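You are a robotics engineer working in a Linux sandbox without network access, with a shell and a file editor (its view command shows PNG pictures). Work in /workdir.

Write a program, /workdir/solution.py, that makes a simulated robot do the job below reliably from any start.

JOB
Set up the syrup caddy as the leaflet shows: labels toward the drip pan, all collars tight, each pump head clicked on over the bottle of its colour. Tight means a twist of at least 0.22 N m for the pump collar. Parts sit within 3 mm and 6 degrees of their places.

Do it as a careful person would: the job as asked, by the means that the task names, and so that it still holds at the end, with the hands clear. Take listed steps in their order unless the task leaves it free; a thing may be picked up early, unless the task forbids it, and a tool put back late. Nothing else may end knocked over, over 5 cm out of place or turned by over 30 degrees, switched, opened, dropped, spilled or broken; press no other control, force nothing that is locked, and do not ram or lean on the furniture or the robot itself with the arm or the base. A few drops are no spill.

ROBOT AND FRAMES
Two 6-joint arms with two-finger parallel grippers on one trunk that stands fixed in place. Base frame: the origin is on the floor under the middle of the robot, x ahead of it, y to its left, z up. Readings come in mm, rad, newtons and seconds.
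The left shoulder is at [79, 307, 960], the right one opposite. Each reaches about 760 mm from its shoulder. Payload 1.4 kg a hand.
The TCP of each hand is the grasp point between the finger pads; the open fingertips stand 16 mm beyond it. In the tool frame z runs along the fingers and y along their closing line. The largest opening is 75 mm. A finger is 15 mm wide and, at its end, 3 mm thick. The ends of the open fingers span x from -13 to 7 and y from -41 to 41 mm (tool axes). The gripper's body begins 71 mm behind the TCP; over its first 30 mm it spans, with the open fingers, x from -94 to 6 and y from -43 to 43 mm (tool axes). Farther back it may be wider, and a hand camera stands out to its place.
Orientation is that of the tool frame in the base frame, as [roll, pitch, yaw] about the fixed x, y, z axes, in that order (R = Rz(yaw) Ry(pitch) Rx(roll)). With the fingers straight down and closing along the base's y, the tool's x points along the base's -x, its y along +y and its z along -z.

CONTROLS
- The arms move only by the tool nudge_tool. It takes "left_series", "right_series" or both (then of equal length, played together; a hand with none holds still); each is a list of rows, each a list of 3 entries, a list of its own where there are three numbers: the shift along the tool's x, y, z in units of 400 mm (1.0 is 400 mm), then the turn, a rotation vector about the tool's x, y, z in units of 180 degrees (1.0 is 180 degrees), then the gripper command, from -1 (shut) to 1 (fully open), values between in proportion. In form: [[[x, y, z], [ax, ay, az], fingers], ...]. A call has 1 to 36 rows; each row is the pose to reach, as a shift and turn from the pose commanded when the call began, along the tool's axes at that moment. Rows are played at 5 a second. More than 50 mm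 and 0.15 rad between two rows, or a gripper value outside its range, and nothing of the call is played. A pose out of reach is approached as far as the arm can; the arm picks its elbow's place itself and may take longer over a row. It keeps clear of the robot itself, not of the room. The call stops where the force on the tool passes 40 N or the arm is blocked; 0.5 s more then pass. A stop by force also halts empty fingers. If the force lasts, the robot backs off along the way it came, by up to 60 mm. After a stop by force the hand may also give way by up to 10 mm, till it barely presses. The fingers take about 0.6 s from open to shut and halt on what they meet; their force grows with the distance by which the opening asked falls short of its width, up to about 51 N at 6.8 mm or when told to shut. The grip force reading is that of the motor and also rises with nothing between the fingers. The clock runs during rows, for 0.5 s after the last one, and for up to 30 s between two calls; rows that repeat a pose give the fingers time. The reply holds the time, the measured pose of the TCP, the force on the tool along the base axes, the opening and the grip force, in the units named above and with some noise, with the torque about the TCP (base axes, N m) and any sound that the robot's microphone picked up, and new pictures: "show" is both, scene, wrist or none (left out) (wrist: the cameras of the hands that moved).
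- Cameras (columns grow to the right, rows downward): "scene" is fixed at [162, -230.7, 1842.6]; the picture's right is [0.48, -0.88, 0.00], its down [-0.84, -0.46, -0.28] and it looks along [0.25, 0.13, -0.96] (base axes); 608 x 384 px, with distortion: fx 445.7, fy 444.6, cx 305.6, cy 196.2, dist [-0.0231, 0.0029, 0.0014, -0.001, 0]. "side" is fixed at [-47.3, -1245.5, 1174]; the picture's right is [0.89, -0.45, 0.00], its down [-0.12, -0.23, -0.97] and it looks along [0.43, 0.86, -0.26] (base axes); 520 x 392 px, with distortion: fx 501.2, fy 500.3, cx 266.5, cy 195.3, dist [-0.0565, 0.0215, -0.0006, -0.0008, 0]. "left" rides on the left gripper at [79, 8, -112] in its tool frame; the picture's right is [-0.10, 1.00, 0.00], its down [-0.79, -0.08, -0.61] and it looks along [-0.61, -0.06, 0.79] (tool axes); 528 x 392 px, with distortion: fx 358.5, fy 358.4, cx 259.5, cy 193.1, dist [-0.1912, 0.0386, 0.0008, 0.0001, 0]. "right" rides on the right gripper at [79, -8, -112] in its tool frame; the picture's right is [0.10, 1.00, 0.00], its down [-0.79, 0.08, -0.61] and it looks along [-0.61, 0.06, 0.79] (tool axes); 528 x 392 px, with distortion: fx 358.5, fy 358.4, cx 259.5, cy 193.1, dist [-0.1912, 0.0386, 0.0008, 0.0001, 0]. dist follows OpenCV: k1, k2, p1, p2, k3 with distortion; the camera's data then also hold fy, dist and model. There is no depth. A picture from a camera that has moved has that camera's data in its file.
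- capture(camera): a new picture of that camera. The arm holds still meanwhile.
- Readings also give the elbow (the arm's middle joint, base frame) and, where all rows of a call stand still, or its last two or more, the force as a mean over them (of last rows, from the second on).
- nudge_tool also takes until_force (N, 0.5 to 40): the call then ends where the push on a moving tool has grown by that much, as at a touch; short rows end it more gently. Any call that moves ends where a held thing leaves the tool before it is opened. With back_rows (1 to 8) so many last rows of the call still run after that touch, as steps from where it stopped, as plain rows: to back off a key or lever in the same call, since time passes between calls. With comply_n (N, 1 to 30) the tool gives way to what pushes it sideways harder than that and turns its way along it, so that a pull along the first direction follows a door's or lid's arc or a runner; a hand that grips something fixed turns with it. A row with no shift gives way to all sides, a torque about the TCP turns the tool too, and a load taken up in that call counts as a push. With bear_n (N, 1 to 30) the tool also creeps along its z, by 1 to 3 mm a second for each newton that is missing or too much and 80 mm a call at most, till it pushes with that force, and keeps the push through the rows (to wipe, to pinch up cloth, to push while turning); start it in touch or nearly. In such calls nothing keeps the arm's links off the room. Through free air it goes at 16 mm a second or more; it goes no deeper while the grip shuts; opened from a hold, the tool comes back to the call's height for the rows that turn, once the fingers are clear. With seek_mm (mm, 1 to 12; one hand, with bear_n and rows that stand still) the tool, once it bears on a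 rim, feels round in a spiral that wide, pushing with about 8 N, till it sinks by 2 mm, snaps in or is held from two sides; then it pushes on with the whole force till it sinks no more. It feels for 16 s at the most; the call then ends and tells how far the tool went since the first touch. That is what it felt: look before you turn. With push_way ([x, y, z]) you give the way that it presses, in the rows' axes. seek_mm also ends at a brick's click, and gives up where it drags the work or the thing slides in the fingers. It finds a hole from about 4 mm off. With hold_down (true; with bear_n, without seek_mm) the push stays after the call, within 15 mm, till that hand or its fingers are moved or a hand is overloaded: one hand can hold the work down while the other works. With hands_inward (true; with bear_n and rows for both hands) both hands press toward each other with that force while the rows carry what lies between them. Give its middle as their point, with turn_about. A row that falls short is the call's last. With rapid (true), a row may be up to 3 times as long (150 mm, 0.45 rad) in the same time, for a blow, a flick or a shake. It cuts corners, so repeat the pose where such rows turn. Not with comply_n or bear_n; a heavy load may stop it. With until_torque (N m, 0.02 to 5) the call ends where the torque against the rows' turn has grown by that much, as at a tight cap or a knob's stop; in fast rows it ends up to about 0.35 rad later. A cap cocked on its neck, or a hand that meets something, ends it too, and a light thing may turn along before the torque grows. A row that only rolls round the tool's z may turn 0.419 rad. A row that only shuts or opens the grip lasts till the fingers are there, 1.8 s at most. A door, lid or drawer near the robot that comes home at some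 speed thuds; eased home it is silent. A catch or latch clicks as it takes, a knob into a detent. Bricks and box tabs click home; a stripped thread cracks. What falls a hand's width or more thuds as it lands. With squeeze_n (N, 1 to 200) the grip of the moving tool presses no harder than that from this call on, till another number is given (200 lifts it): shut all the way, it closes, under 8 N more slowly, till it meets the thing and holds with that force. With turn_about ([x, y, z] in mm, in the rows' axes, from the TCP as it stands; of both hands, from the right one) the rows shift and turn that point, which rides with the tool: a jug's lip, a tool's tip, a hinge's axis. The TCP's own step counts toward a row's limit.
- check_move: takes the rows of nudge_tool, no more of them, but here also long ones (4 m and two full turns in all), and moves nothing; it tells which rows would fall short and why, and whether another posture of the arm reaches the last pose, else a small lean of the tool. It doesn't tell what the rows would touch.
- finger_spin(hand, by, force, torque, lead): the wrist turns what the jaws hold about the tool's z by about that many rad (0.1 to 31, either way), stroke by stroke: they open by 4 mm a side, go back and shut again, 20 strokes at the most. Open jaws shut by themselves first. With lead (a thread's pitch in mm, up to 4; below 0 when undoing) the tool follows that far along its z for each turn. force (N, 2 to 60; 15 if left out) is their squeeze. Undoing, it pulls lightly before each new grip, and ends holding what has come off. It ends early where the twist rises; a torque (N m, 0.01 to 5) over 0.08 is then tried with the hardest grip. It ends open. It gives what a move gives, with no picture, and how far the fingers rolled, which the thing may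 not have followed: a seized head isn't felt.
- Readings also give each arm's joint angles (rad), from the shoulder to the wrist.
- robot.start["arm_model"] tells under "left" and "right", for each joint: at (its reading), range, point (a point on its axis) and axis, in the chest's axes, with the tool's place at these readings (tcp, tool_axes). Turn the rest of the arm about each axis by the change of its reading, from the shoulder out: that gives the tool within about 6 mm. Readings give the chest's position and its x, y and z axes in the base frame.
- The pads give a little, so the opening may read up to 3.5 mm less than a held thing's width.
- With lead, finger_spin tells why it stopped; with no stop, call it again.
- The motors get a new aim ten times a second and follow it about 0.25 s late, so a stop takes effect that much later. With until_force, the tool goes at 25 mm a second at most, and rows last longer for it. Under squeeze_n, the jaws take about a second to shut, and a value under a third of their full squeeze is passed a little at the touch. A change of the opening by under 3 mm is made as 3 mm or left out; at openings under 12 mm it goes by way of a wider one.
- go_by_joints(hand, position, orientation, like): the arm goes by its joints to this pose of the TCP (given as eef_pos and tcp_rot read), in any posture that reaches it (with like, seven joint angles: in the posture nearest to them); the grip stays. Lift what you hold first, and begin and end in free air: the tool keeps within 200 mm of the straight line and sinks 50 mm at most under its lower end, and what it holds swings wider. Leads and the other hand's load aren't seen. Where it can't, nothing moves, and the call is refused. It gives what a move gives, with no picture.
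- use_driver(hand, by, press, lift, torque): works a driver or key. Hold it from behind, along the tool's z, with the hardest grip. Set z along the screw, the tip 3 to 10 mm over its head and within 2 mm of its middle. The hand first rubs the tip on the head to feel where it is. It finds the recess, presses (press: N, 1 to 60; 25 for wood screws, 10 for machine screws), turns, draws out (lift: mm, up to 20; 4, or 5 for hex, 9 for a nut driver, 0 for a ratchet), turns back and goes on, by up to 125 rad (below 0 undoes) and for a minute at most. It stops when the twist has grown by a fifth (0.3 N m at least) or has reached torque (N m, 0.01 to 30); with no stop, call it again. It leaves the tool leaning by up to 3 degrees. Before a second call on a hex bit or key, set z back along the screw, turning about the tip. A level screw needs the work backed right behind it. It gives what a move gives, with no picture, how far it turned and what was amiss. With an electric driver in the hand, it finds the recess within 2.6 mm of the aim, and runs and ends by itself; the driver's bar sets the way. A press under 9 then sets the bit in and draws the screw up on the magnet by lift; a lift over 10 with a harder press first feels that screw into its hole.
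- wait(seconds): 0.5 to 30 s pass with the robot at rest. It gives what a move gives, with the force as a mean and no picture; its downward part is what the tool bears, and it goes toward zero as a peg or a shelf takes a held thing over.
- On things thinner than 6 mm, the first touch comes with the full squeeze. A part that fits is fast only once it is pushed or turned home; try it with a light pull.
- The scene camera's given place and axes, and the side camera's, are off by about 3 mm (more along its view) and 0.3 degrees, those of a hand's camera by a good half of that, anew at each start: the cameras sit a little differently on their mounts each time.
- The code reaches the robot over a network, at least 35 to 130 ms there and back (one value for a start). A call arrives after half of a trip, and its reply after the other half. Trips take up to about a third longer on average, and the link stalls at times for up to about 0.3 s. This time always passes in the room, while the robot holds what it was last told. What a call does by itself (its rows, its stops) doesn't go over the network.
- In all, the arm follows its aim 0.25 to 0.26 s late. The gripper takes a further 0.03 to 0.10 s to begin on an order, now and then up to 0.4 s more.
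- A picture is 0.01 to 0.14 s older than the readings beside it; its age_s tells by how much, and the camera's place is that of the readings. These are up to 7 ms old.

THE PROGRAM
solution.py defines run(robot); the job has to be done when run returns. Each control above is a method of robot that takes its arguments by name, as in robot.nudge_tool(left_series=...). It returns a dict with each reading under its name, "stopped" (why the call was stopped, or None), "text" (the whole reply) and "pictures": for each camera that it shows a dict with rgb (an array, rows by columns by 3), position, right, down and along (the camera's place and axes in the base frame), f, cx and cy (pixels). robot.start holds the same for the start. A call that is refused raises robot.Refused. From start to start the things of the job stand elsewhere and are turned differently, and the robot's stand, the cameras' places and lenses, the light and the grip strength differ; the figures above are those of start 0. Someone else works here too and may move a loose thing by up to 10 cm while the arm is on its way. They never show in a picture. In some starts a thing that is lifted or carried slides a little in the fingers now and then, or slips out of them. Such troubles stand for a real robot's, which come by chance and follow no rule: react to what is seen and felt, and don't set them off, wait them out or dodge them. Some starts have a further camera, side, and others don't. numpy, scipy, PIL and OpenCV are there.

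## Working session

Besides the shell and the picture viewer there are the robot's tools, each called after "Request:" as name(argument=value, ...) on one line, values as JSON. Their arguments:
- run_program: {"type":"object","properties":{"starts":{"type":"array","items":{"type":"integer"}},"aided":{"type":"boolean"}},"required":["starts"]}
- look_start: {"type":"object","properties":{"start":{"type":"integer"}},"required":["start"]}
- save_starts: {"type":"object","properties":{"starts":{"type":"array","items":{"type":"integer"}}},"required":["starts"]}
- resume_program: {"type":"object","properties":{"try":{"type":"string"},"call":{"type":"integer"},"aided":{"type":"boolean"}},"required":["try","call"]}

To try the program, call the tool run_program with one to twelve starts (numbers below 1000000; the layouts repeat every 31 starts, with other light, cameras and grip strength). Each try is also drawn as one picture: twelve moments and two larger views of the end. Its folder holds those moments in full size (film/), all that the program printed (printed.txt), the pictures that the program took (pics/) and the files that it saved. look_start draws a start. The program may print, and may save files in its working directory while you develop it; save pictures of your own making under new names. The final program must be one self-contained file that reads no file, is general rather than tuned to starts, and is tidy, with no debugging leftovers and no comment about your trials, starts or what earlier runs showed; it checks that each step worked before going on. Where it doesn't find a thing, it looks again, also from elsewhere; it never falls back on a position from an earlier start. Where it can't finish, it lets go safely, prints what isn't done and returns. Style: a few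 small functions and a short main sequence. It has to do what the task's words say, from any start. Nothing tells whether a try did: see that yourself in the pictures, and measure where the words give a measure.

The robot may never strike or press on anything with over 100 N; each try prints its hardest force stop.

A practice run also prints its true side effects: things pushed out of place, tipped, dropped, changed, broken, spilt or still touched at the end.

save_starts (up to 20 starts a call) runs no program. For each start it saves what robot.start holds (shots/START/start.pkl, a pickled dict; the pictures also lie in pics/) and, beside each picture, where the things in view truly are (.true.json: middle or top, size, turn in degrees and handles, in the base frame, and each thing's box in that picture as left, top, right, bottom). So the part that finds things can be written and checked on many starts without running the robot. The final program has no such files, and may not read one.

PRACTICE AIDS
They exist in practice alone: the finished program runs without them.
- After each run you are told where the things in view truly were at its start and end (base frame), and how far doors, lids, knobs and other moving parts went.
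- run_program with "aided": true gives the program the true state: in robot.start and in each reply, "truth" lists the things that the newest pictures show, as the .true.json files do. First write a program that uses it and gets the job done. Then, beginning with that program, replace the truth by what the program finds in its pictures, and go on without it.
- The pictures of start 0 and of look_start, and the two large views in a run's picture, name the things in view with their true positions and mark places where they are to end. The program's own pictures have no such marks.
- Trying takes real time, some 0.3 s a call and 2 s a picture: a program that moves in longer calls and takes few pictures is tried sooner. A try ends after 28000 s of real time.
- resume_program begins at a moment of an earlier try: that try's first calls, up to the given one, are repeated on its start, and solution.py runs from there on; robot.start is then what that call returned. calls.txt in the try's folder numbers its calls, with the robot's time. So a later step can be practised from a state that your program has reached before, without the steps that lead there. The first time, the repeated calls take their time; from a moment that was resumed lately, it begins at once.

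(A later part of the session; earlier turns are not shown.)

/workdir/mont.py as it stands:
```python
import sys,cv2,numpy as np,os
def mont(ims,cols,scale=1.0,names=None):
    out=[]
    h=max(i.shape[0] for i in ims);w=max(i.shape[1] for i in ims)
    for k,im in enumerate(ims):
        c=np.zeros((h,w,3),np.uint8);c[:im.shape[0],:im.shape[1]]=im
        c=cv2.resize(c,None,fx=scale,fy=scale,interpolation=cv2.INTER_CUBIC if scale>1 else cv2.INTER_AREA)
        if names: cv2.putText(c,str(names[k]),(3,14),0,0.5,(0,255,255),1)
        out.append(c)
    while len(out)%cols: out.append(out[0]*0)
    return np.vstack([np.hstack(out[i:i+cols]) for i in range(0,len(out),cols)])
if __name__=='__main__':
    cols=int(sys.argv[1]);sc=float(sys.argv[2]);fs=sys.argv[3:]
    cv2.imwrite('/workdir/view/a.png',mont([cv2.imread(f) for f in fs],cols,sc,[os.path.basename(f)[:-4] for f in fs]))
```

Request:
run_program(starts=[224,225,226,227,228,229,230,231,232,233,234,235])

```text
start 224: the program ran to its end; ended at 1233 s after 656 calls; force stops 0; side effects: none; picture: runs/033_start224/film.png
truly, at the start (base frame, mm): syrup caddy middle [545.0, -38.0, 761.0], turned -84.0 degrees; yellow syrup bottle middle [594.0, 185.0, 803.0], turned -123.0 degrees; syrup pump middle [420.0, -278.0, 819.0], turned -73.0 degrees; red syrup bottle middle [596.0, 280.0, 803.0], turned -117.0 degrees; syrup pump middle [478.0, -260.0, 819.0], turned -73.0 degrees; blue syrup bottle middle [391.0, 132.0, 803.0], turned 111.0 degrees; syrup pump middle [535.0, -243.0, 819.0], turned -73.0 degrees; steel drip pan middle [318.0, -17.0, 749.0], turned 95.0 degrees; pump collar middle [420.0, -39.0, 748.0], turned 90.0 degrees; yellow pump head middle [347.0, 214.0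, 752.0], turned 123.0 degrees; pump collar middle [522.0, 139.0, 748.0], turned -80.0 degrees; red pump head middle [400.0, 339.0, 752.0], turned -146.0 degrees; pump collar middle [426.0, -98.0, 748.0], turned 84.0 degrees; blue pump head middle [426.0, 238.0, 752.0], turned -60.0 degrees; pump rack middle [478.0, -260.0, 796.0], turned 17.0 degrees; white welcome box right lid wing middle [394.0, 512.0, 741.0], turned to 0.0 degrees (shut 90.0, open 0.0)
truly, at the end (base frame, mm): syrup caddy middle [406.0, -45.0, 761.0], turned -88.0 degrees; yellow syrup bottle middle [431.0, 34.0, 815.0], turned -88.0 degrees; syrup pump middle [431.0, 34.0, 845.0], turned -31.0 degrees; red syrup bottle middle [434.0, -44.0, 815.0], turned -88.0 degrees; syrup pump middle [434.0, -43.0, 845.0], turned -44.0 degrees; blue syrup bottle middle [437.0, -121.0, 815.0], turned -89.0 degrees; syrup pump middle [437.0, -121.0, 845.0], turned -56.0 degrees; steel drip pan middle [368.0, -45.0, 761.0], turned 92.0 degrees; pump collar middle [434.0, -44.0, 876.0], turned 179.0 degrees; yellow pump head middle [416.0, 34.0, 912.0], turned -88.0 degrees; pump collar middle [437.0, -121.0, 876.0], turned -128.0 degrees; red pump head middle [419.0, -44.0, 912.0], turned -88.0 degrees; pump collar middle [431.0, 34.0, 876.0], turned 13.0 degrees; blue pump head middle [422.0, -121.0, 912.0], turned -88.0 degrees; white welcome box right lid wing middle [394.0, 512.0, 741.0], turned to 0.0 degrees (shut 90.0, open 0.0); white welcome box right back ear middle [385.0, 626.0, 741.0], turned to 0.0 degrees (shut 90.0, open 0.0)
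truly, parts that move: white welcome box right lid wing turns from 90 (shut) to 0 (open) degrees: 0 at the start, 0 to 0 on the way, 0 at the end; white welcome box right back ear turns from 90 (shut) to 0 (open) degrees: 0 at the start, 0 to 0 on the way, 0 at the end; white welcome box lid flap turns from 90 (shut) to 0 (open) degrees: 0 at the start, 0 to 0 on the way, 0 at the end
Trouble in the step 'put a collar on the red bottle': the collar has moved

start 225: the program ran to its end; ended at 1156 s after 576 calls; force stops 0; side effects: none; picture: runs/033_start225/film.png
truly, at the start (base frame, mm): syrup caddy middle [500.0, -273.0, 761.0], turned -94.0 degrees; yellow syrup bottle middle [284.0, 240.0, 803.0], turned -128.0 degrees; syrup pump middle [416.0, -469.0, 819.0], turned -97.0 degrees; red syrup bottle middle [545.0, 75.0, 803.0], turned -45.0 degrees; syrup pump middle [475.0, -477.0, 819.0], turned -97.0 degrees; blue syrup bottle middle [493.0, -43.0, 803.0], turned 160.0 degrees; syrup pump middle [535.0, -484.0, 819.0], turned -97.0 degrees; steel drip pan middle [339.0, -244.0, 749.0], turned 110.0 degrees; pump collar middle [307.0, -86.0, 748.0], turned 135.0 degrees; yellow pump head middle [271.0, -13.0, 752.0], turned -118.0 degrees; pump collar middle [392.0, 30.0, 748.0], turned -178.0 degrees; red pump head middle [418.0, -61.0, 752.0], turned -50.0 degrees; pump collar middle [377.0, 112.0, 748.0], turned 4.0 degrees; blue pump head middle [290.0, 114.0, 752.0], turned -65.0 degrees; pump rack middle [475.0, -477.0, 796.0], turned -7.0 degrees; white welcome box lid flap middle [445.0, 259.0, 741.0], turned to 0.0 degrees (shut 90.0, open 0.0)
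truly, at the end (base frame, mm): syrup caddy middle [479.0, -271.0, 761.0], turned -93.0 degrees; yellow syrup bottle middle [511.0, -194.0, 815.0], turned -94.0 degrees; syrup pump middle [511.0, -194.0, 845.0], turned -64.0 degrees; red syrup bottle middle [508.0, -273.0, 815.0], turned -93.0 degrees; syrup pump middle [508.0, -273.0, 845.0], turned -80.0 degrees; blue syrup bottle middle [503.0, -350.0, 815.0], turned -94.0 degrees; syrup pump middle [503.0, -350.0, 845.0], turned -79.0 degrees; steel drip pan middle [441.0, -269.0, 761.0], turned -93.0 degrees; pump collar middle [511.0, -194.0, 876.0], turned 29.0 degrees; yellow pump head middle [497.0, -193.0, 912.0], turned -93.0 degrees; pump collar middle [508.0, -273.0, 876.0], turned 121.0 degrees; red pump head middle [493.0, -272.0, 912.0], turned -92.0 degrees; pump collar middle [503.0, -350.0, 876.0], turned -61.0 degrees; blue pump head middle [488.0, -349.0, 912.0], turned -92.0 degrees; white welcome box right back ear middle [335.0, 476.0, 741.0], turned to 0.0 degrees (shut 90.0, open 0.0); white welcome box right side middle [335.0, 592.0, 741.0], turned to 0.0 degrees (shut 90.0, open 0.0)
truly, parts that move: white welcome box lid flap turns from 90 (shut) to 0 (open) degrees: 0 at the start, 0 to 0 on the way, 0 at the end; white welcome box right back ear turns from 90 (shut) to 0 (open) degrees: 0 at the start, 0 to 0 on the way, 0 at the end; white welcome box right side turns from 90 (shut) to 0 (open) degrees: 0 at the start, 0 to 0 on the way, 0 at the end; white welcome box right lid wing turns from 90 (shut) to 0 (open) degrees: 0 at the start, 0 to 0 on the way, 0 at the end
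Trouble in the step 'click the blue head on': the blue head does not show where it was

start 226: the program ran to its end; ended at 1237 s after 653 calls; force stops 1, the hardest at 51 N; side effects: none; picture: runs/033_start226/film.png
truly, at the start (base frame, mm): syrup caddy middle [452.0, -131.0, 761.0], turned -99.0 degrees; yellow syrup bottle middle [552.0, 50.0, 803.0], turned -26.0 degrees; syrup pump middle [383.0, -374.0, 819.0], turned -88.0 degrees; red syrup bottle middle [527.0, 262.0, 803.0], turned -74.0 degrees; syrup pump middle [443.0, -373.0, 819.0], turned -88.0 degrees; blue syrup bottle middle [554.0, 159.0, 803.0], turned -146.0 degrees; syrup pump middle [503.0, -371.0, 819.0], turned -88.0 degrees; steel drip pan middle [313.0, -164.0, 749.0], turned -94.0 degrees; pump collar middle [295.0, 221.0, 748.0], turned 93.0 degrees; yellow pump head middle [411.0, 72.0, 752.0], turned 128.0 degrees; pump collar middle [405.0, 167.0, 748.0], turned -90.0 degrees; red pump head middle [314.0, 86.0, 752.0], turned -76.0 degrees; pump collar middle [457.0, 272.0, 748.0], turned -147.0 degrees; blue pump head middle [368.0, 227.0, 752.0], turned 71.0 degrees; pump rack middle [443.0, -373.0, 796.0], turned 2.0 degrees; white welcome box lid flap middle [445.0, 359.0, 741.0], turned to 0.0 degrees (shut 90.0, open 0.0)
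truly, at the end (base frame, mm): syrup caddy middle [415.0, -145.0, 761.0], turned -96.0 degrees; yellow syrup bottle middle [452.0, -70.0, 815.0], turned -96.0 degrees; syrup pump middle [452.0, -70.0, 845.0], turned -57.0 degrees; red syrup bottle middle [444.0, -147.0, 815.0], turned -96.0 degrees; syrup pump middle [445.0, -146.0, 845.0], turned -49.0 degrees; blue syrup bottle middle [437.0, -225.0, 815.0], turned -96.0 degrees; syrup pump middle [437.0, -225.0, 845.0], turned -70.0 degrees; steel drip pan middle [380.0, -142.0, 761.0], turned -96.0 degrees; pump collar middle [452.0, -70.0, 876.0], turned 46.0 degrees; yellow pump head middle [437.0, -68.0, 912.0], turned -96.0 degrees; pump collar middle [444.0, -147.0, 876.0], turned -140.0 degrees; red pump head middle [430.0, -145.0, 912.0], turned -96.0 degrees; pump collar middle [437.0, -225.0, 876.0], turned 120.0 degrees; blue pump head middle [422.0, -223.0, 912.0], turned -96.0 degrees; white welcome box right lid wing middle [344.0, 462.0, 741.0], turned to 0.0 degrees (shut 90.0, open 0.0); white welcome box right back ear middle [335.0, 576.0, 741.0], turned to 0.0 degrees (shut 90.0, open 0.0)
truly, parts that move: white welcome box lid flap turns from 90 (shut) to 0 (open) degrees: 0 at the start, 0 to 0 on the way, 0 at the end; white welcome box right lid wing turns from 90 (shut) to 0 (open) degrees: 0 at the start, 0 to 0 on the way, 0 at the end; white welcome box right back ear turns from 90 (shut) to 0 (open) degrees: 0 at the start, 0 to 0 on the way, 0 at the end; white welcome box lid turns from 90 (shut) to 0 (open) degrees: 0 at the start, 0 to 0 on the way, 0 at the end; white welcome box left lid wing turns from 90 (shut) to 0 (open) degrees: 0 at the start, 0 to 0 on the way, 0 at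 the end
Trouble in the step 'stand the blue bottle in': the blue bottle does not go all the way down
Trouble in the step 'stand the blue bottle in': stopped in row 13 (right hand): the force on the tool passed its limit at 51 N (the readings are from after the stop); the commanded pose is now the measured one

start 227: the program ran to its end; ended at 1127 s after 574 calls; force stops 0; side effects: none; picture: runs/033_start227/film.png
truly, at the start (base frame, mm): syrup caddy middle [539.0, 25.0, 761.0], turned -95.0 degrees; yellow syrup bottle middle [330.0, 349.0, 803.0], turned 61.0 degrees; syrup pump middle [466.0, -205.0, 819.0], turned -80.0 degrees; red syrup bottle middle [401.0, 195.0, 803.0], turned -132.0 degrees; syrup pump middle [525.0, -195.0, 819.0], turned -80.0 degrees; blue syrup bottle middle [608.0, 469.0, 803.0], turned 180.0 degrees; syrup pump middle [584.0, -184.0, 819.0], turned -80.0 degrees; steel drip pan middle [372.0, -53.0, 749.0], turned -87.0 degrees; pump collar middle [508.0, 362.0, 748.0], turned 64.0 degrees; yellow pump head middle [545.0, 219.0, 752.0], turned 93.0 degrees; pump collar middle [333.0, 276.0, 748.0], turned 40.0 degrees; red pump head middle [328.0, 167.0, 752.0], turned -17.0 degrees; pump collar middle [463.0, 294.0, 748.0], turned 61.0 degrees; blue pump head middle [372.0, 442.0, 752.0], turned -90.0 degrees; pump rack middle [525.0, -195.0, 796.0], turned 10.0 degrees; white welcome box lid flap middle [495.0, 509.0, 741.0], turned to 0.0 degrees (shut 90.0, open 0.0)
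truly, at the end (base frame, mm): syrup caddy middle [396.0, -7.0, 761.0], turned -92.0 degrees; yellow syrup bottle middle [427.0, 71.0, 815.0], turned -93.0 degrees; syrup pump middle [427.0, 71.0, 845.0], turned -48.0 degrees; red syrup bottle middle [425.0, -8.0, 815.0], turned -93.0 degrees; syrup pump middle [425.0, -8.0, 845.0], turned -46.0 degrees; blue syrup bottle middle [423.0, -85.0, 815.0], turned -92.0 degrees; syrup pump middle [423.0, -85.0, 845.0], turned -61.0 degrees; steel drip pan middle [359.0, -7.0, 761.0], turned -91.0 degrees; pump collar middle [425.0, -8.0, 876.0], turned -18.0 degrees; yellow pump head middle [413.0, 71.0, 912.0], turned -92.0 degrees; pump collar middle [427.0, 71.0, 876.0], turned 68.0 degrees; red pump head middle [410.0, -8.0, 912.0], turned -91.0 degrees; pump collar middle [423.0, -85.0, 876.0], turned -45.0 degrees; blue pump head middle [408.0, -84.0, 912.0], turned -92.0 degrees; white welcome box right lid wing middle [395.0, 612.0, 741.0], turned to 0.0 degrees (shut 90.0, open 0.0); white welcome box lid flap middle [495.0, 509.0, 741.0], turned to 0.0 degrees (shut 90.0, open 0.0)
truly, parts that move: white welcome box lid flap turns from 90 (shut) to 0 (open) degrees: 0 at the start, 0 to 0 on the way, 0 at the end; white welcome box right lid wing turns from 90 (shut) to 0 (open) degrees: 0 at the start, 0 to 0 on the way, 0 at the end; white welcome box lid turns from 90 (shut) to 0 (open) degrees: 0 at the start, 0 to 0 on the way, 0 at the end; white welcome box left lid wing turns from 90 (shut) to 0 (open) degrees: 0 at the start, 0 to 0 on the way, 0 at the end

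start 228: the program ran to its end; ended at 1266 s after 675 calls; force stops 0; side effects: none; picture: runs/033_start228/film.png
truly, at the start (base frame, mm): syrup caddy middle [617.0, -65.0, 761.0], turned -89.0 degrees; yellow syrup bottle middle [495.0, 114.0, 803.0], turned 42.0 degrees; syrup pump middle [444.0, -303.0, 819.0], turned -103.0 degrees; red syrup bottle middle [616.0, 280.0, 803.0], turned -97.0 degrees; syrup pump middle [502.0, -316.0, 819.0], turned -103.0 degrees; blue syrup bottle middle [414.0, 346.0, 803.0], turned -14.0 degrees; syrup pump middle [561.0, -329.0, 819.0], turned -103.0 degrees; steel drip pan middle [480.0, -126.0, 749.0], turned 90.0 degrees; pump collar middle [617.0, 355.0, 748.0], turned 178.0 degrees; yellow pump head middle [439.0, 266.0, 752.0], turned -9.0 degrees; pump collar middle [629.0, 201.0, 748.0], turned 10.0 degrees; red pump head middle [415.0, 25.0, 752.0], turned 154.0 degrees; pump collar middle [392.0, 122.0, 748.0], turned 87.0 degrees; blue pump head middle [543.0, 207.0, 752.0], turned -120.0 degrees; white welcome box right lid wing middle [444.0, 512.0, 741.0], turned to 0.0 degrees (shut 90.0, open 0.0); pump rack middle [502.0, -316.0, 796.0], turned -13.0 degrees
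truly, at the end (base frame, mm): syrup caddy middle [433.0, -126.0, 761.0], turned -91.0 degrees; yellow syrup bottle middle [463.0, -47.0, 815.0], turned -91.0 degrees; syrup pump middle [464.0, -48.0, 845.0], turned -78.0 degrees; red syrup bottle middle [462.0, -125.0, 815.0], turned -91.0 degrees; syrup pump middle [462.0, -125.0, 845.0], turned -79.0 degrees; blue syrup bottle middle [460.0, -204.0, 815.0], turned -93.0 degrees; syrup pump middle [461.0, -204.0, 845.0], turned -90.0 degrees; steel drip pan middle [395.0, -126.0, 761.0], turned 89.0 degrees; pump collar middle [460.0, -204.0, 876.0], turned 45.0 degrees; yellow pump head middle [449.0, -48.0, 912.0], turned -91.0 degrees; pump collar middle [463.0, -47.0, 876.0], turned -33.0 degrees; red pump head middle [448.0, -125.0, 912.0], turned -91.0 degrees; pump collar middle [462.0, -125.0, 876.0], turned 54.0 degrees; blue pump head middle [446.0, -203.0, 912.0], turned -92.0 degrees; white welcome box right lid wing middle [444.0, 512.0, 741.0], turned to 0.0 degrees (shut 90.0, open 0.0); white welcome box right back ear middle [435.0, 626.0, 741.0], turned to 0.0 degrees (shut 90.0, open 0.0)
truly, parts that move: white welcome box right lid wing turns from 90 (shut) to 0 (open) degrees: 0 at the start, 0 to 0 on the way, 0 at the end; white welcome box right back ear turns from 90 (shut) to 0 (open) degrees: 0 at the start, 0 to 0 on the way, 0 at the end; white welcome box lid flap turns from 90 (shut) to 0 (open) degrees: 0 at the start, 0 to 0 on the way, 0 at the end; white welcome box lid turns from 90 (shut) to 0 (open) degrees: 0 at the start, 0 to 0 on the way, 0 at the end; white welcome box left lid wing turns from 90 (shut) to 0 (open) degrees: 0 at the start, 0 to 0 on the way, 0 at the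 end

start 229: the program ran to its end; ended at 1225 s after 651 calls; force stops 0; side effects: none; picture: runs/033_start229/film.png
truly, at the start (base frame, mm): syrup caddy middle [546.0, -84.0, 761.0], turned -85.0 degrees; yellow syrup bottle middle [560.0, 290.0, 803.0], turned 76.0 degrees; syrup pump middle [468.0, -314.0, 819.0], turned -85.0 degrees; red syrup bottle middle [391.0, 278.0, 803.0], turned -165.0 degrees; syrup pump middle [528.0, -309.0, 819.0], turned -85.0 degrees; blue syrup bottle middle [523.0, 101.0, 803.0], turned -125.0 degrees; syrup pump middle [587.0, -304.0, 819.0], turned -85.0 degrees; steel drip pan middle [349.0, -183.0, 749.0], turned 109.0 degrees; pump collar middle [454.0, 180.0, 748.0], turned -120.0 degrees; yellow pump head middle [329.0, 159.0, 752.0], turned -174.0 degrees; pump collar middle [310.0, 79.0, 748.0], turned 17.0 degrees; red pump head middle [403.0, -30.0, 752.0], turned -112.0 degrees; pump collar middle [412.0, 51.0, 748.0], turned 169.0 degrees; blue pump head middle [469.0, 338.0, 752.0], turned -56.0 degrees; pump rack middle [528.0, -309.0, 796.0], turned 5.0 degrees; white welcome box lid flap middle [495.0, 409.0, 741.0], turned to 0.0 degrees (shut 90.0, open 0.0)
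truly, at the end (base frame, mm): syrup caddy middle [418.0, -135.0, 761.0], turned -81.0 degrees; yellow syrup bottle middle [435.0, -53.0, 815.0], turned -81.0 degrees; syrup pump middle [434.0, -53.0, 845.0], turned -36.0 degrees; red syrup bottle middle [446.0, -130.0, 815.0], turned -82.0 degrees; syrup pump middle [446.0, -130.0, 845.0], turned -71.0 degrees; blue syrup bottle middle [458.0, -207.0, 815.0], turned -82.0 degrees; syrup pump middle [458.0, -208.0, 845.0], turned -83.0 degrees; steel drip pan middle [381.0, -142.0, 761.0], turned 99.0 degrees; pump collar middle [458.0, -207.0, 876.0], turned 178.0 degrees; yellow pump head middle [420.0, -55.0, 912.0], turned -81.0 degrees; pump collar middle [435.0, -53.0, 876.0], turned -17.0 degrees; red pump head middle [431.0, -132.0, 912.0], turned -81.0 degrees; pump collar middle [446.0, -130.0, 876.0], turned 133.0 degrees; blue pump head middle [444.0, -210.0, 913.0], turned -81.0 degrees; white welcome box right lid wing middle [394.0, 512.0, 741.0], turned to 0.0 degrees (shut 90.0, open 0.0); white welcome box right back ear middle [385.0, 626.0, 741.0], turned to 0.0 degrees (shut 90.0, open 0.0)
truly, parts that move: white welcome box lid flap turns from 90 (shut) to 0 (open) degrees: 0 at the start, 0 to 0 on the way, 0 at the end; white welcome box right lid wing turns from 90 (shut) to 0 (open) degrees: 0 at the start, 0 to 0 on the way, 0 at the end; white welcome box right back ear turns from 90 (shut) to 0 (open) degrees: 0 at the start, 0 to 0 on the way, 0 at the end; white welcome box lid turns from 90 (shut) to 0 (open) degrees: 0 at the start, 0 to 0 on the way, 0 at the end

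start 230: the program ran to its end; ended at 1248 s after 643 calls; force stops 0; side effects: none; picture: runs/033_start230/film.png
truly, at the start (base frame, mm): syrup caddy middle [539.0, -152.0, 761.0], turned 74.0 degrees; yellow syrup bottle middle [350.0, 144.0, 803.0], turned -148.0 degrees; syrup pump middle [464.0, -359.0, 819.0], turned -92.0 degrees; red syrup bottle middle [569.0, 255.0, 803.0], turned -85.0 degrees; syrup pump middle [524.0, -361.0, 819.0], turned -92.0 degrees; blue syrup bottle middle [542.0, 41.0, 803.0], turned 135.0 degrees; syrup pump middle [584.0, -364.0, 819.0], turned -92.0 degrees; steel drip pan middle [345.0, -266.0, 749.0], turned -97.0 degrees; pump collar middle [331.0, 234.0, 748.0], turned 53.0 degrees; yellow pump head middle [321.0, -74.0, 752.0], turned 129.0 degrees; pump collar middle [364.0, 346.0, 748.0], turned -148.0 degrees; red pump head middle [604.0, 159.0, 752.0], turned -121.0 degrees; pump collar middle [478.0, 177.0, 748.0], turned 92.0 degrees; blue pump head middle [488.0, 258.0, 752.0], turned -40.0 degrees; white welcome box right lid wing middle [394.0, 462.0, 741.0], turned to 0.0 degrees (shut 90.0, open 0.0); white welcome box right back ear middle [385.0, 576.0, 741.0], turned to 0.0 degrees (shut 90.0, open 0.0)
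truly, at the end (base frame, mm): syrup caddy middle [475.0, -145.0, 761.0], turned 77.0 degrees; yellow syrup bottle middle [431.0, -214.0, 815.0], turned 77.0 degrees; syrup pump middle [431.0, -215.0, 845.0], turned -72.0 degrees; red syrup bottle middle [448.0, -139.0, 815.0], turned 75.0 degrees; syrup pump middle [448.0, -139.0, 845.0], turned -73.0 degrees; blue syrup bottle middle [466.0, -63.0, 815.0], turned 75.0 degrees; syrup pump middle [466.0, -63.0, 845.0], turned -59.0 degrees; steel drip pan middle [511.0, -154.0, 761.0], turned 78.0 degrees; pump collar middle [466.0, -63.0, 876.0], turned 10.0 degrees; yellow pump head middle [446.0, -218.0, 912.0], turned 77.0 degrees; pump collar middle [448.0, -139.0, 876.0], turned -178.0 degrees; red pump head middle [463.0, -142.0, 912.0], turned 78.0 degrees; pump collar middle [431.0, -214.0, 876.0], turned 21.0 degrees; blue pump head middle [481.0, -66.0, 912.0], turned 77.0 degrees; white welcome box right lid wing middle [394.0, 462.0, 741.0], turned to 0.0 degrees (shut 90.0, open 0.0); white welcome box right back ear middle [385.0, 576.0, 741.0], turned to 0.0 degrees (shut 90.0, open 0.0)
truly, parts that move: white welcome box right lid wing turns from 90 (shut) to 0 (open) degrees: 0 at the start, 0 to 0 on the way, 0 at the end; white welcome box right back ear turns from 90 (shut) to 0 (open) degrees: 0 at the start, 0 to 0 on the way, 0 at the end; white welcome box lid flap turns from 90 (shut) to 0 (open) degrees: 0 at the start, 0 to 0 on the way, 0 at the end; white welcome box left lid wing turns from 90 (shut) to 0 (open) degrees: 0 at the start, 0 to 0 on the way, 0 at the end; white welcome box lid turns from 90 (shut) to 0 (open) degrees: 0 at the start, 0 to 0 on the way, 0 at the end
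Trouble in the step 'lay the drip pan in': the pan has moved

start 231: the program ran to its end; ended at 1496 s after 781 calls; force stops 0; side effects: none; picture: runs/033_start231/film.png
truly, at the start (base frame, mm): syrup caddy middle [588.0, -128.0, 761.0], turned -77.0 degrees; yellow syrup bottle middle [669.0, 61.0, 803.0], turned 91.0 degrees; syrup pump middle [435.0, -331.0, 819.0], turned -91.0 degrees; red syrup bottle middle [495.0, 129.0, 803.0], turned 104.0 degrees; syrup pump middle [495.0, -331.0, 819.0], turned -91.0 degrees; blue syrup bottle middle [395.0, 229.0, 803.0], turned -60.0 degrees; syrup pump middle [555.0, -332.0, 819.0], turned -91.0 degrees; steel drip pan middle [419.0, -70.0, 749.0], turned -91.0 degrees; pump collar middle [364.0, 81.0, 748.0], turned 116.0 degrees; yellow pump head middle [378.0, 322.0, 752.0], turned 103.0 degrees; pump collar middle [550.0, 200.0, 748.0], turned 166.0 degrees; red pump head middle [583.0, 125.0, 752.0], turned -40.0 degrees; pump collar middle [348.0, -28.0, 748.0], turned -152.0 degrees; blue pump head middle [481.0, 278.0, 752.0], turned 144.0 degrees; white welcome box right lid wing middle [444.0, 462.0, 741.0], turned to 0.0 degrees (shut 90.0, open 0.0); white welcome box right back ear middle [435.0, 576.0, 741.0], turned to 0.0 degrees (shut 90.0, open 0.0)
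truly, at the end (base frame, mm): syrup caddy middle [440.0, -140.0, 761.0], turned -83.0 degrees; yellow syrup bottle middle [460.0, -59.0, 815.0], turned -83.0 degrees; syrup pump middle [460.0, -58.0, 845.0], turned -49.0 degrees; red syrup bottle middle [469.0, -137.0, 815.0], turned -83.0 degrees; syrup pump middle [470.0, -137.0, 845.0], turned -68.0 degrees; blue syrup bottle middle [478.0, -213.0, 815.0], turned -83.0 degrees; syrup pump middle [478.0, -213.0, 845.0], turned -85.0 degrees; steel drip pan middle [402.0, -143.0, 761.0], turned -83.0 degrees; pump collar middle [460.0, -59.0, 876.0], turned 95.0 degrees; yellow pump head middle [446.0, -60.0, 912.0], turned -83.0 degrees; pump collar middle [469.0, -137.0, 876.0], turned 134.0 degrees; red pump head middle [455.0, -139.0, 912.0], turned -83.0 degrees; pump collar middle [478.0, -213.0, 876.0], turned 175.0 degrees; blue pump head middle [463.0, -215.0, 912.0], turned -83.0 degrees; white welcome box right back ear middle [435.0, 576.0, 741.0], turned to 0.0 degrees (shut 90.0, open 0.0); white welcome box right lid wing middle [444.0, 462.0, 741.0], turned to 0.0 degrees (shut 90.0, open 0.0)
truly, parts that move: white welcome box right lid wing turns from 90 (shut) to 0 (open) degrees: 0 at the start, 0 to 0 on the way, 0 at the end; white welcome box right back ear turns from 90 (shut) to 0 (open) degrees: 0 at the start, 0 to 0 on the way, 0 at the end; white welcome box lid flap turns from 90 (shut) to 0 (open) degrees: 0 at the start, 0 to 0 on the way, 0 at the end; white welcome box lid turns from 90 (shut) to 0 (open) degrees: 0 at the start, 0 to 0 on the way, 0 at the end
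Trouble in the step 'lay the drip pan in': the pan has moved
Trouble in the step 'put a collar on the yellow bottle': the collar has moved

start 232: the program ran to its end; ended at 1363 s after 742 calls; force stops 0; side effects: none; picture: runs/033_start232/film.png
truly, at the start (base frame, mm): syrup caddy middle [596.0, -144.0, 761.0], turned -77.0 degrees; yellow syrup bottle middle [669.0, 32.0, 803.0], turned 90.0 degrees; syrup pump middle [440.0, -383.0, 819.0], turned -84.0 degrees; red syrup bottle middle [513.0, 190.0, 803.0], turned 0.0 degrees; syrup pump middle [500.0, -376.0, 819.0], turned -84.0 degrees; blue syrup bottle middle [562.0, 79.0, 803.0], turned -180.0 degrees; syrup pump middle [560.0, -370.0, 819.0], turned -84.0 degrees; steel drip pan middle [401.0, -168.0, 749.0], turned 78.0 degrees; pump collar middle [425.0, 311.0, 748.0], turned 97.0 degrees; yellow pump head middle [454.0, -16.0, 752.0], turned -48.0 degrees; pump collar middle [550.0, 274.0, 748.0], turned -180.0 degrees; red pump head middle [402.0, 159.0, 752.0], turned -6.0 degrees; pump collar middle [467.0, 251.0, 748.0], turned 8.0 degrees; blue pump head middle [593.0, 188.0, 752.0], turned 166.0 degrees; white welcome box right lid wing middle [444.0, 462.0, 741.0], turned to 0.0 degrees (shut 90.0, open 0.0); white welcome box right back ear middle [435.0, 576.0, 741.0], turned to 0.0 degrees (shut 90.0, open 0.0)
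truly, at the end (base frame, mm): syrup caddy middle [465.0, -183.0, 761.0], turned -80.0 degrees; yellow syrup bottle middle [480.0, -100.0, 815.0], turned -81.0 degrees; syrup pump middle [481.0, -100.0, 845.0], turned -50.0 degrees; red syrup bottle middle [493.0, -177.0, 815.0], turned -80.0 degrees; syrup pump middle [493.0, -177.0, 845.0], turned -60.0 degrees; blue syrup bottle middle [506.0, -256.0, 815.0], turned -81.0 degrees; syrup pump middle [506.0, -255.0, 845.0], turned -66.0 degrees; steel drip pan middle [427.0, -190.0, 761.0], turned 100.0 degrees; pump collar middle [506.0, -256.0, 876.0], turned 31.0 degrees; yellow pump head middle [466.0, -102.0, 912.0], turned -80.0 degrees; pump collar middle [480.0, -100.0, 876.0], turned 100.0 degrees; red pump head middle [478.0, -180.0, 912.0], turned -80.0 degrees; pump collar middle [493.0, -177.0, 876.0], turned -89.0 degrees; blue pump head middle [491.0, -258.0, 912.0], turned -81.0 degrees; white welcome box right lid wing middle [444.0, 462.0, 741.0], turned to 0.0 degrees (shut 90.0, open 0.0); white welcome box right back ear middle [435.0, 576.0, 741.0], turned to 0.0 degrees (shut 90.0, open 0.0)
truly, parts that move: white welcome box right lid wing turns from 90 (shut) to 0 (open) degrees: 0 at the start, 0 to 0 on the way, 0 at the end; white welcome box right back ear turns from 90 (shut) to 0 (open) degrees: 0 at the start, 0 to 0 on the way, 0 at the end; white welcome box lid flap turns from 90 (shut) to 0 (open) degrees: 0 at the start, 0 to 0 on the way, 0 at the end; white welcome box lid turns from 90 (shut) to 0 (open) degrees: 0 at the start, 0 to 0 on the way, 0 at the end
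Trouble in the step 'put a collar on the blue bottle': the collar has moved

start 233: the program ran to its end; ended at 1114 s after 583 calls; force stops 1, the hardest at 40 N; side effects: none; picture: runs/033_start233/film.png
truly, at the start (base frame, mm): syrup caddy middle [547.0, -265.0, 761.0], turned -83.0 degrees; yellow syrup bottle middle [569.0, -43.0, 803.0], turned -104.0 degrees; syrup pump middle [468.0, -467.0, 819.0], turned -91.0 degrees; red syrup bottle middle [495.0, 157.0, 803.0], turned 89.0 degrees; syrup pump middle [528.0, -468.0, 819.0], turned -91.0 degrees; blue syrup bottle middle [492.0, -50.0, 803.0], turned 38.0 degrees; syrup pump middle [588.0, -469.0, 819.0], turned -91.0 degrees; steel drip pan middle [382.0, -158.0, 749.0], turned -71.0 degrees; pump collar middle [339.0, 221.0, 748.0], turned -31.0 degrees; yellow pump head middle [608.0, 58.0, 752.0], turned -3.0 degrees; pump collar middle [398.0, 7.0, 748.0], turned 110.0 degrees; red pump head middle [344.0, 100.0, 752.0], turned -94.0 degrees; pump collar middle [415.0, 199.0, 748.0], turned 157.0 degrees; blue pump head middle [455.0, 34.0, 752.0], turned -178.0 degrees; white welcome box right back ear middle [385.0, 476.0, 741.0], turned to 0.0 degrees (shut 90.0, open 0.0); white welcome box right lid wing middle [394.0, 362.0, 741.0], turned to 0.0 degrees (shut 90.0, open 0.0)
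truly, at the end (base frame, mm): syrup caddy middle [476.0, -269.0, 761.0], turned -86.0 degrees; yellow syrup bottle middle [499.0, -188.0, 815.0], turned -86.0 degrees; syrup pump middle [500.0, -189.0, 845.0], turned -54.0 degrees; red syrup bottle middle [504.0, -267.0, 815.0], turned -86.0 degrees; syrup pump middle [504.0, -267.0, 845.0], turned -75.0 degrees; blue syrup bottle middle [511.0, -345.0, 815.0], turned -86.0 degrees; syrup pump middle [511.0, -345.0, 845.0], turned -88.0 degrees; steel drip pan middle [438.0, -271.0, 761.0], turned 94.0 degrees; pump collar middle [504.0, -267.0, 876.0], turned -99.0 degrees; yellow pump head middle [485.0, -190.0, 912.0], turned -85.0 degrees; pump collar middle [499.0, -188.0, 876.0], turned 71.0 degrees; red pump head middle [489.0, -268.0, 912.0], turned -86.0 degrees; pump collar middle [511.0, -345.0, 876.0], turned 70.0 degrees; blue pump head middle [496.0, -346.0, 912.0], turned -86.0 degrees; white welcome box right back ear middle [385.0, 476.0, 741.0], turned to 0.0 degrees (shut 90.0, open 0.0); white welcome box right lid wing middle [394.0, 362.0, 741.0], turned to 0.0 degrees (shut 90.0, open 0.0)
truly, parts that move: white welcome box right back ear turns from 90 (shut) to 0 (open) degrees: 0 at the start, 0 to 0 on the way, 0 at the end; white welcome box right lid wing turns from 90 (shut) to 0 (open) degrees: 0 at the start, 0 to 0 on the way, 0 at the end; white welcome box right side turns from 90 (shut) to 0 (open) degrees: 0 at the start, 0 to 0 on the way, 0 at the end; white welcome box lid flap turns from 90 (shut) to 0 (open) degrees: 0 at the start, 0 to 0 on the way, 0 at the end; white welcome box lid turns from 90 (shut) to 0 (open) degrees: 0 at the start, 0 to 0 on the way, 0 at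 the end
Trouble in the step 'put a pump into the yellow bottle': the fingers missed the pump

start 234: the program ran to its end; ended at 1140 s after 586 calls; force stops 0; side effects: none; picture: runs/033_start234/film.png
truly, at the start (base frame, mm): syrup caddy middle [518.0, -167.0, 761.0], turned -94.0 degrees; yellow syrup bottle middle [587.0, 84.0, 803.0], turned -110.0 degrees; syrup pump middle [465.0, -352.0, 819.0], turned -93.0 degrees; red syrup bottle middle [605.0, 249.0, 803.0], turned -99.0 degrees; syrup pump middle [525.0, -355.0, 819.0], turned -93.0 degrees; blue syrup bottle middle [515.0, 239.0, 803.0], turned 10.0 degrees; syrup pump middle [585.0, -359.0, 819.0], turned -93.0 degrees; steel drip pan middle [393.0, -79.0, 749.0], turned -80.0 degrees; pump collar middle [403.0, 231.0, 748.0], turned -149.0 degrees; yellow pump head middle [321.0, 131.0, 752.0], turned -12.0 degrees; pump collar middle [437.0, 307.0, 748.0], turned 61.0 degrees; red pump head middle [491.0, 4.0, 752.0], turned -75.0 degrees; pump collar middle [511.0, 95.0, 748.0], turned 170.0 degrees; blue pump head middle [399.0, 97.0, 752.0], turned -14.0 degrees; pump rack middle [525.0, -355.0, 796.0], turned -3.0 degrees; white welcome box lid flap middle [495.0, 359.0, 741.0], turned to 0.0 degrees (shut 90.0, open 0.0)
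truly, at the end (base frame, mm): syrup caddy middle [434.0, -163.0, 761.0], turned -91.0 degrees; yellow syrup bottle middle [465.0, -84.0, 815.0], turned -91.0 degrees; syrup pump middle [465.0, -84.0, 845.0], turned -55.0 degrees; red syrup bottle middle [463.0, -163.0, 815.0], turned -92.0 degrees; syrup pump middle [462.0, -163.0, 845.0], turned -76.0 degrees; blue syrup bottle middle [461.0, -241.0, 815.0], turned -92.0 degrees; syrup pump middle [461.0, -240.0, 845.0], turned -77.0 degrees; steel drip pan middle [396.0, -161.0, 761.0], turned -91.0 degrees; pump collar middle [465.0, -84.0, 876.0], turned 107.0 degrees; yellow pump head middle [450.0, -84.0, 912.0], turned -91.0 degrees; pump collar middle [463.0, -163.0, 876.0], turned -30.0 degrees; red pump head middle [448.0, -162.0, 912.0], turned -91.0 degrees; pump collar middle [461.0, -241.0, 876.0], turned 124.0 degrees; blue pump head middle [447.0, -240.0, 912.0], turned -91.0 degrees; white welcome box right lid wing middle [394.0, 462.0, 741.0], turned to 0.0 degrees (shut 90.0, open 0.0); white welcome box right back ear middle [385.0, 576.0, 741.0], turned to 0.0 degrees (shut 90.0, open 0.0)
truly, parts that move: white welcome box lid flap turns from 90 (shut) to 0 (open) degrees: 0 at the start, 0 to 0 on the way, 0 at the end; white welcome box right lid wing turns from 90 (shut) to 0 (open) degrees: 0 at the start, 0 to 0 on the way, 0 at the end; white welcome box right back ear turns from 90 (shut) to 0 (open) degrees: 0 at the start, 0 to 0 on the way, 0 at the end; white welcome box lid turns from 90 (shut) to 0 (open) degrees: 0 at the start, 0 to 0 on the way, 0 at the end; white welcome box left lid wing turns from 90 (shut) to 0 (open) degrees: 0 at the start, 0 to 0 on the way, 0 at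 the end
Trouble in the step 'stand the red bottle in': the label of the red bottle faces the wrong way

start 235: the program ran to its end; ended at 1185 s after 617 calls; force stops 0; side effects: none; picture: runs/033_start235/film.png
truly, at the start (base frame, mm): syrup caddy middle [555.0, -110.0, 761.0], turned -91.0 degrees; yellow syrup bottle middle [527.0, 102.0, 803.0], turned -83.0 degrees; syrup pump middle [373.0, -313.0, 819.0], turned -79.0 degrees; red syrup bottle middle [367.0, 369.0, 803.0], turned 80.0 degrees; syrup pump middle [432.0, -301.0, 819.0], turned -79.0 degrees; blue syrup bottle middle [532.0, 196.0, 803.0], turned 33.0 degrees; syrup pump middle [490.0, -289.0, 819.0], turned -79.0 degrees; steel drip pan middle [379.0, -131.0, 749.0], turned -138.0 degrees; pump collar middle [491.0, 344.0, 748.0], turned 178.0 degrees; yellow pump head middle [351.0, 35.0, 752.0], turned -27.0 degrees; pump collar middle [520.0, 287.0, 748.0], turned -12.0 degrees; red pump head middle [383.0, 161.0, 752.0], turned -118.0 degrees; pump collar middle [460.0, 150.0, 748.0], turned 8.0 degrees; blue pump head middle [350.0, 251.0, 752.0], turned 63.0 degrees; white welcome box right lid wing middle [394.0, 512.0, 741.0], turned to 0.0 degrees (shut 90.0, open 0.0); white welcome box right back ear middle [385.0, 626.0, 741.0], turned to 0.0 degrees (shut 90.0, open 0.0)
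truly, at the end (base frame, mm): syrup caddy middle [411.0, -114.0, 761.0], turned -93.0 degrees; yellow syrup bottle middle [444.0, -37.0, 815.0], turned -94.0 degrees; syrup pump middle [444.0, -36.0, 845.0], turned -50.0 degrees; red syrup bottle middle [440.0, -114.0, 815.0], turned -93.0 degrees; syrup pump middle [440.0, -115.0, 845.0], turned -47.0 degrees; blue syrup bottle middle [435.0, -192.0, 815.0], turned -93.0 degrees; syrup pump middle [436.0, -192.0, 845.0], turned -65.0 degrees; steel drip pan middle [373.0, -112.0, 761.0], turned -93.0 degrees; pump collar middle [440.0, -114.0, 876.0], turned 73.0 degrees; yellow pump head middle [429.0, -35.0, 912.0], turned -93.0 degrees; pump collar middle [444.0, -37.0, 876.0], turned -71.0 degrees; red pump head middle [425.0, -114.0, 912.0], turned -94.0 degrees; pump collar middle [435.0, -192.0, 876.0], turned -38.0 degrees; blue pump head middle [421.0, -191.0, 912.0], turned -93.0 degrees; white welcome box right lid wing middle [394.0, 512.0, 741.0], turned to 0.0 degrees (shut 90.0, open 0.0); white welcome box right back ear middle [385.0, 626.0, 741.0], turned to 0.0 degrees (shut 90.0, open 0.0)
truly, parts that move: white welcome box right lid wing turns from 90 (shut) to 0 (open) degrees: 0 at the start, 0 to 0 on the way, 0 at the end; white welcome box right back ear turns from 90 (shut) to 0 (open) degrees: 0 at the start, 0 to 0 on the way, 0 at the end; white welcome box lid flap turns from 90 (shut) to 0 (open) degrees: 0 at the start, 0 to 0 on the way, 0 at the end; white welcome box lid turns from 90 (shut) to 0 (open) degrees: 0 at the start, 0 to 0 on the way, 0 at the end
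```

```bash
cd /workdir && cp solution.py old/solution_033.py && rm -rf old/src_033 && cp -r src old/src_033; grep go_by runs/033_start226/calls.txt | tr '\n' ';'; echo; ls runs/033_start226/pics | grep png | sed -n 24,56p | tr '\n' ' '; python mont.py 6 0.5 $(ls runs/033_start226/pics/*.png | sed -n 28,45p)
```

```text
175 303.2 s go_by_joints;431 757.0 s go_by_joints;475 884.7 s go_by_joints;517 1013.4 s go_by_joints;571 1105.5 s go_by_joints;606 1155.6 s go_by_joints;648 1229.5 s go_by_joints;
110_left.png 112_left.png 120_left.png 126_left.png 131_right.png 133_right.png 140_right.png 154_right.png 159_left.png 161_left.png 169_left.png 176_left.png 181_right.png 183_right.png 192_right.png 211_right.png 217_right.png 220_right.png 223_right.png 233_right.png 245_right.png 249_right.png 251_right.png 258_right.png 265_right.png 275_right.png 279_right.png 281_right.png 288_right.png 297_right.png 307_right.png 311_right.png 313_right.png 
```

View /workdir/view/a.png

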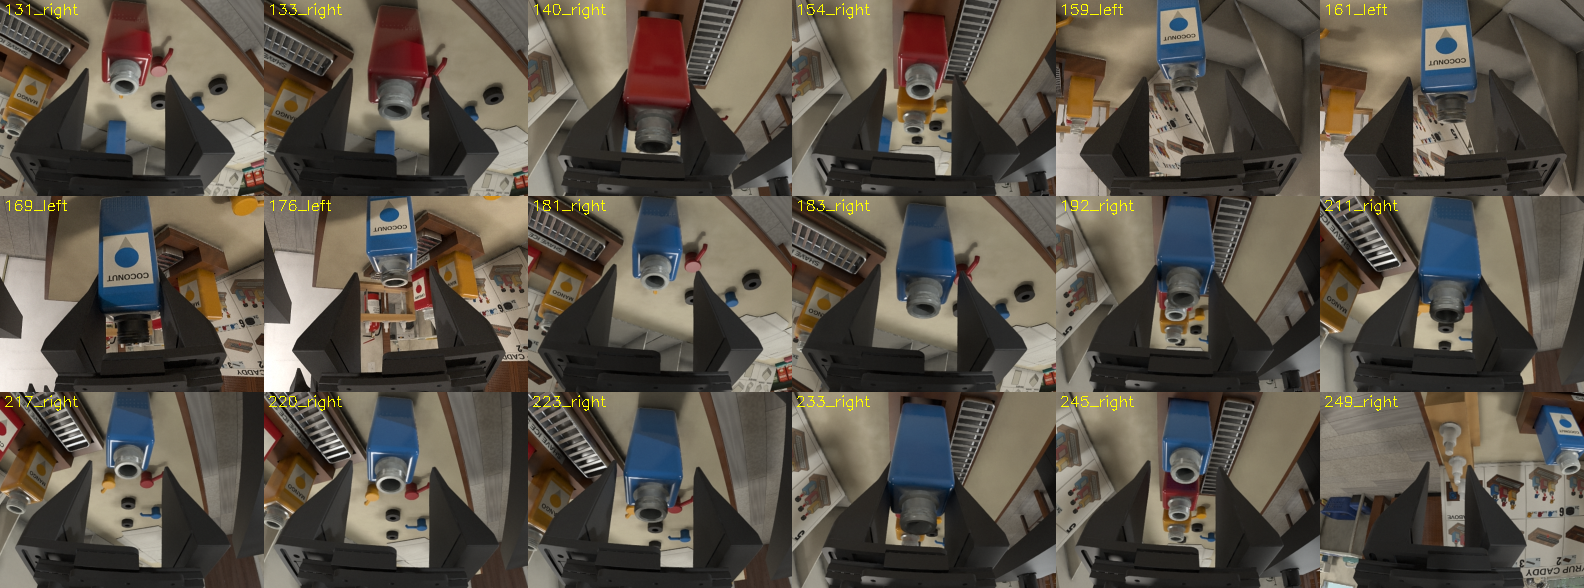

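```bash
cd /workdir && md5sum solution.py old/solution_033.py && wc -l solution.py && ls && ls runs 2>/dev/null | tail -20
```

```text
86fae9f57908302e5767f852aff5b5bd  solution.py
86fae9f57908302e5767f852aff5b5bd  old/solution_033.py
2047 solution.py
__pycache__
both.sh
cal009.pkl
common.py
dbg.py
dbg_run.py
e1.py
e10.py
e11.py
e12.py
e13.py
e2.py
e3.py
e4.py
e5.py
e6.py
e7.py
e8.py
e9.py
e_drop.py
e_right.py
ed.py
f.sh
fake.py
fault.py
k0.py
kin.py
lib0.py
load.py
mk.sh
mont.py
old
p1.py
p2.py
p3.py
p4.py
p5.py
p6.py
pics
refit.py
runs
shots
show.py
solution.py
src
start0
t1.py
t10.py
t11.py
t12.py
t13.py
t14.py
t15.py
t16.py
t17.py
t18.py
t19.py
t2.py
t20.py
t21.py
t22.py
t23.py
t24.py
t25.py
t26.py
t27.py
t28.py
t29.py
t3.py
t30.py
t31.py
t32.py
t33.py
t34.py
t35.py
t36.py
t37.py
t38.py
t39.py
t4.py
t40.py
t41.py
t42.py
t43.py
t44.py
t45.py
t46.py
t47.py
t48.py
t49.py
t5.py
t50.py
t51.py
t52.py
t53.py
t54.py
t55.py
t56.py
t57.py
t58.py
t59.py
t6.py
t60.py
t61.py
t62.py
t63.py
t7.py
t70.py
t71.py
t72.py
t73.py
t74.py
t75.py
t76.py
t77.py
t78.py
t79.py
t8.py
t9.py
t9lib.py
v206.png
v70.png
view
vis.py
zoom.py
030_start218
030_start219
030_start220
030_start221
030_start222
030_start223
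031_start215
032_start220
033_start224
033_start225
033_start226
033_start227
033_start228
033_start229
033_start230
033_start231
033_start232
033_start233
033_start234
033_start235
```

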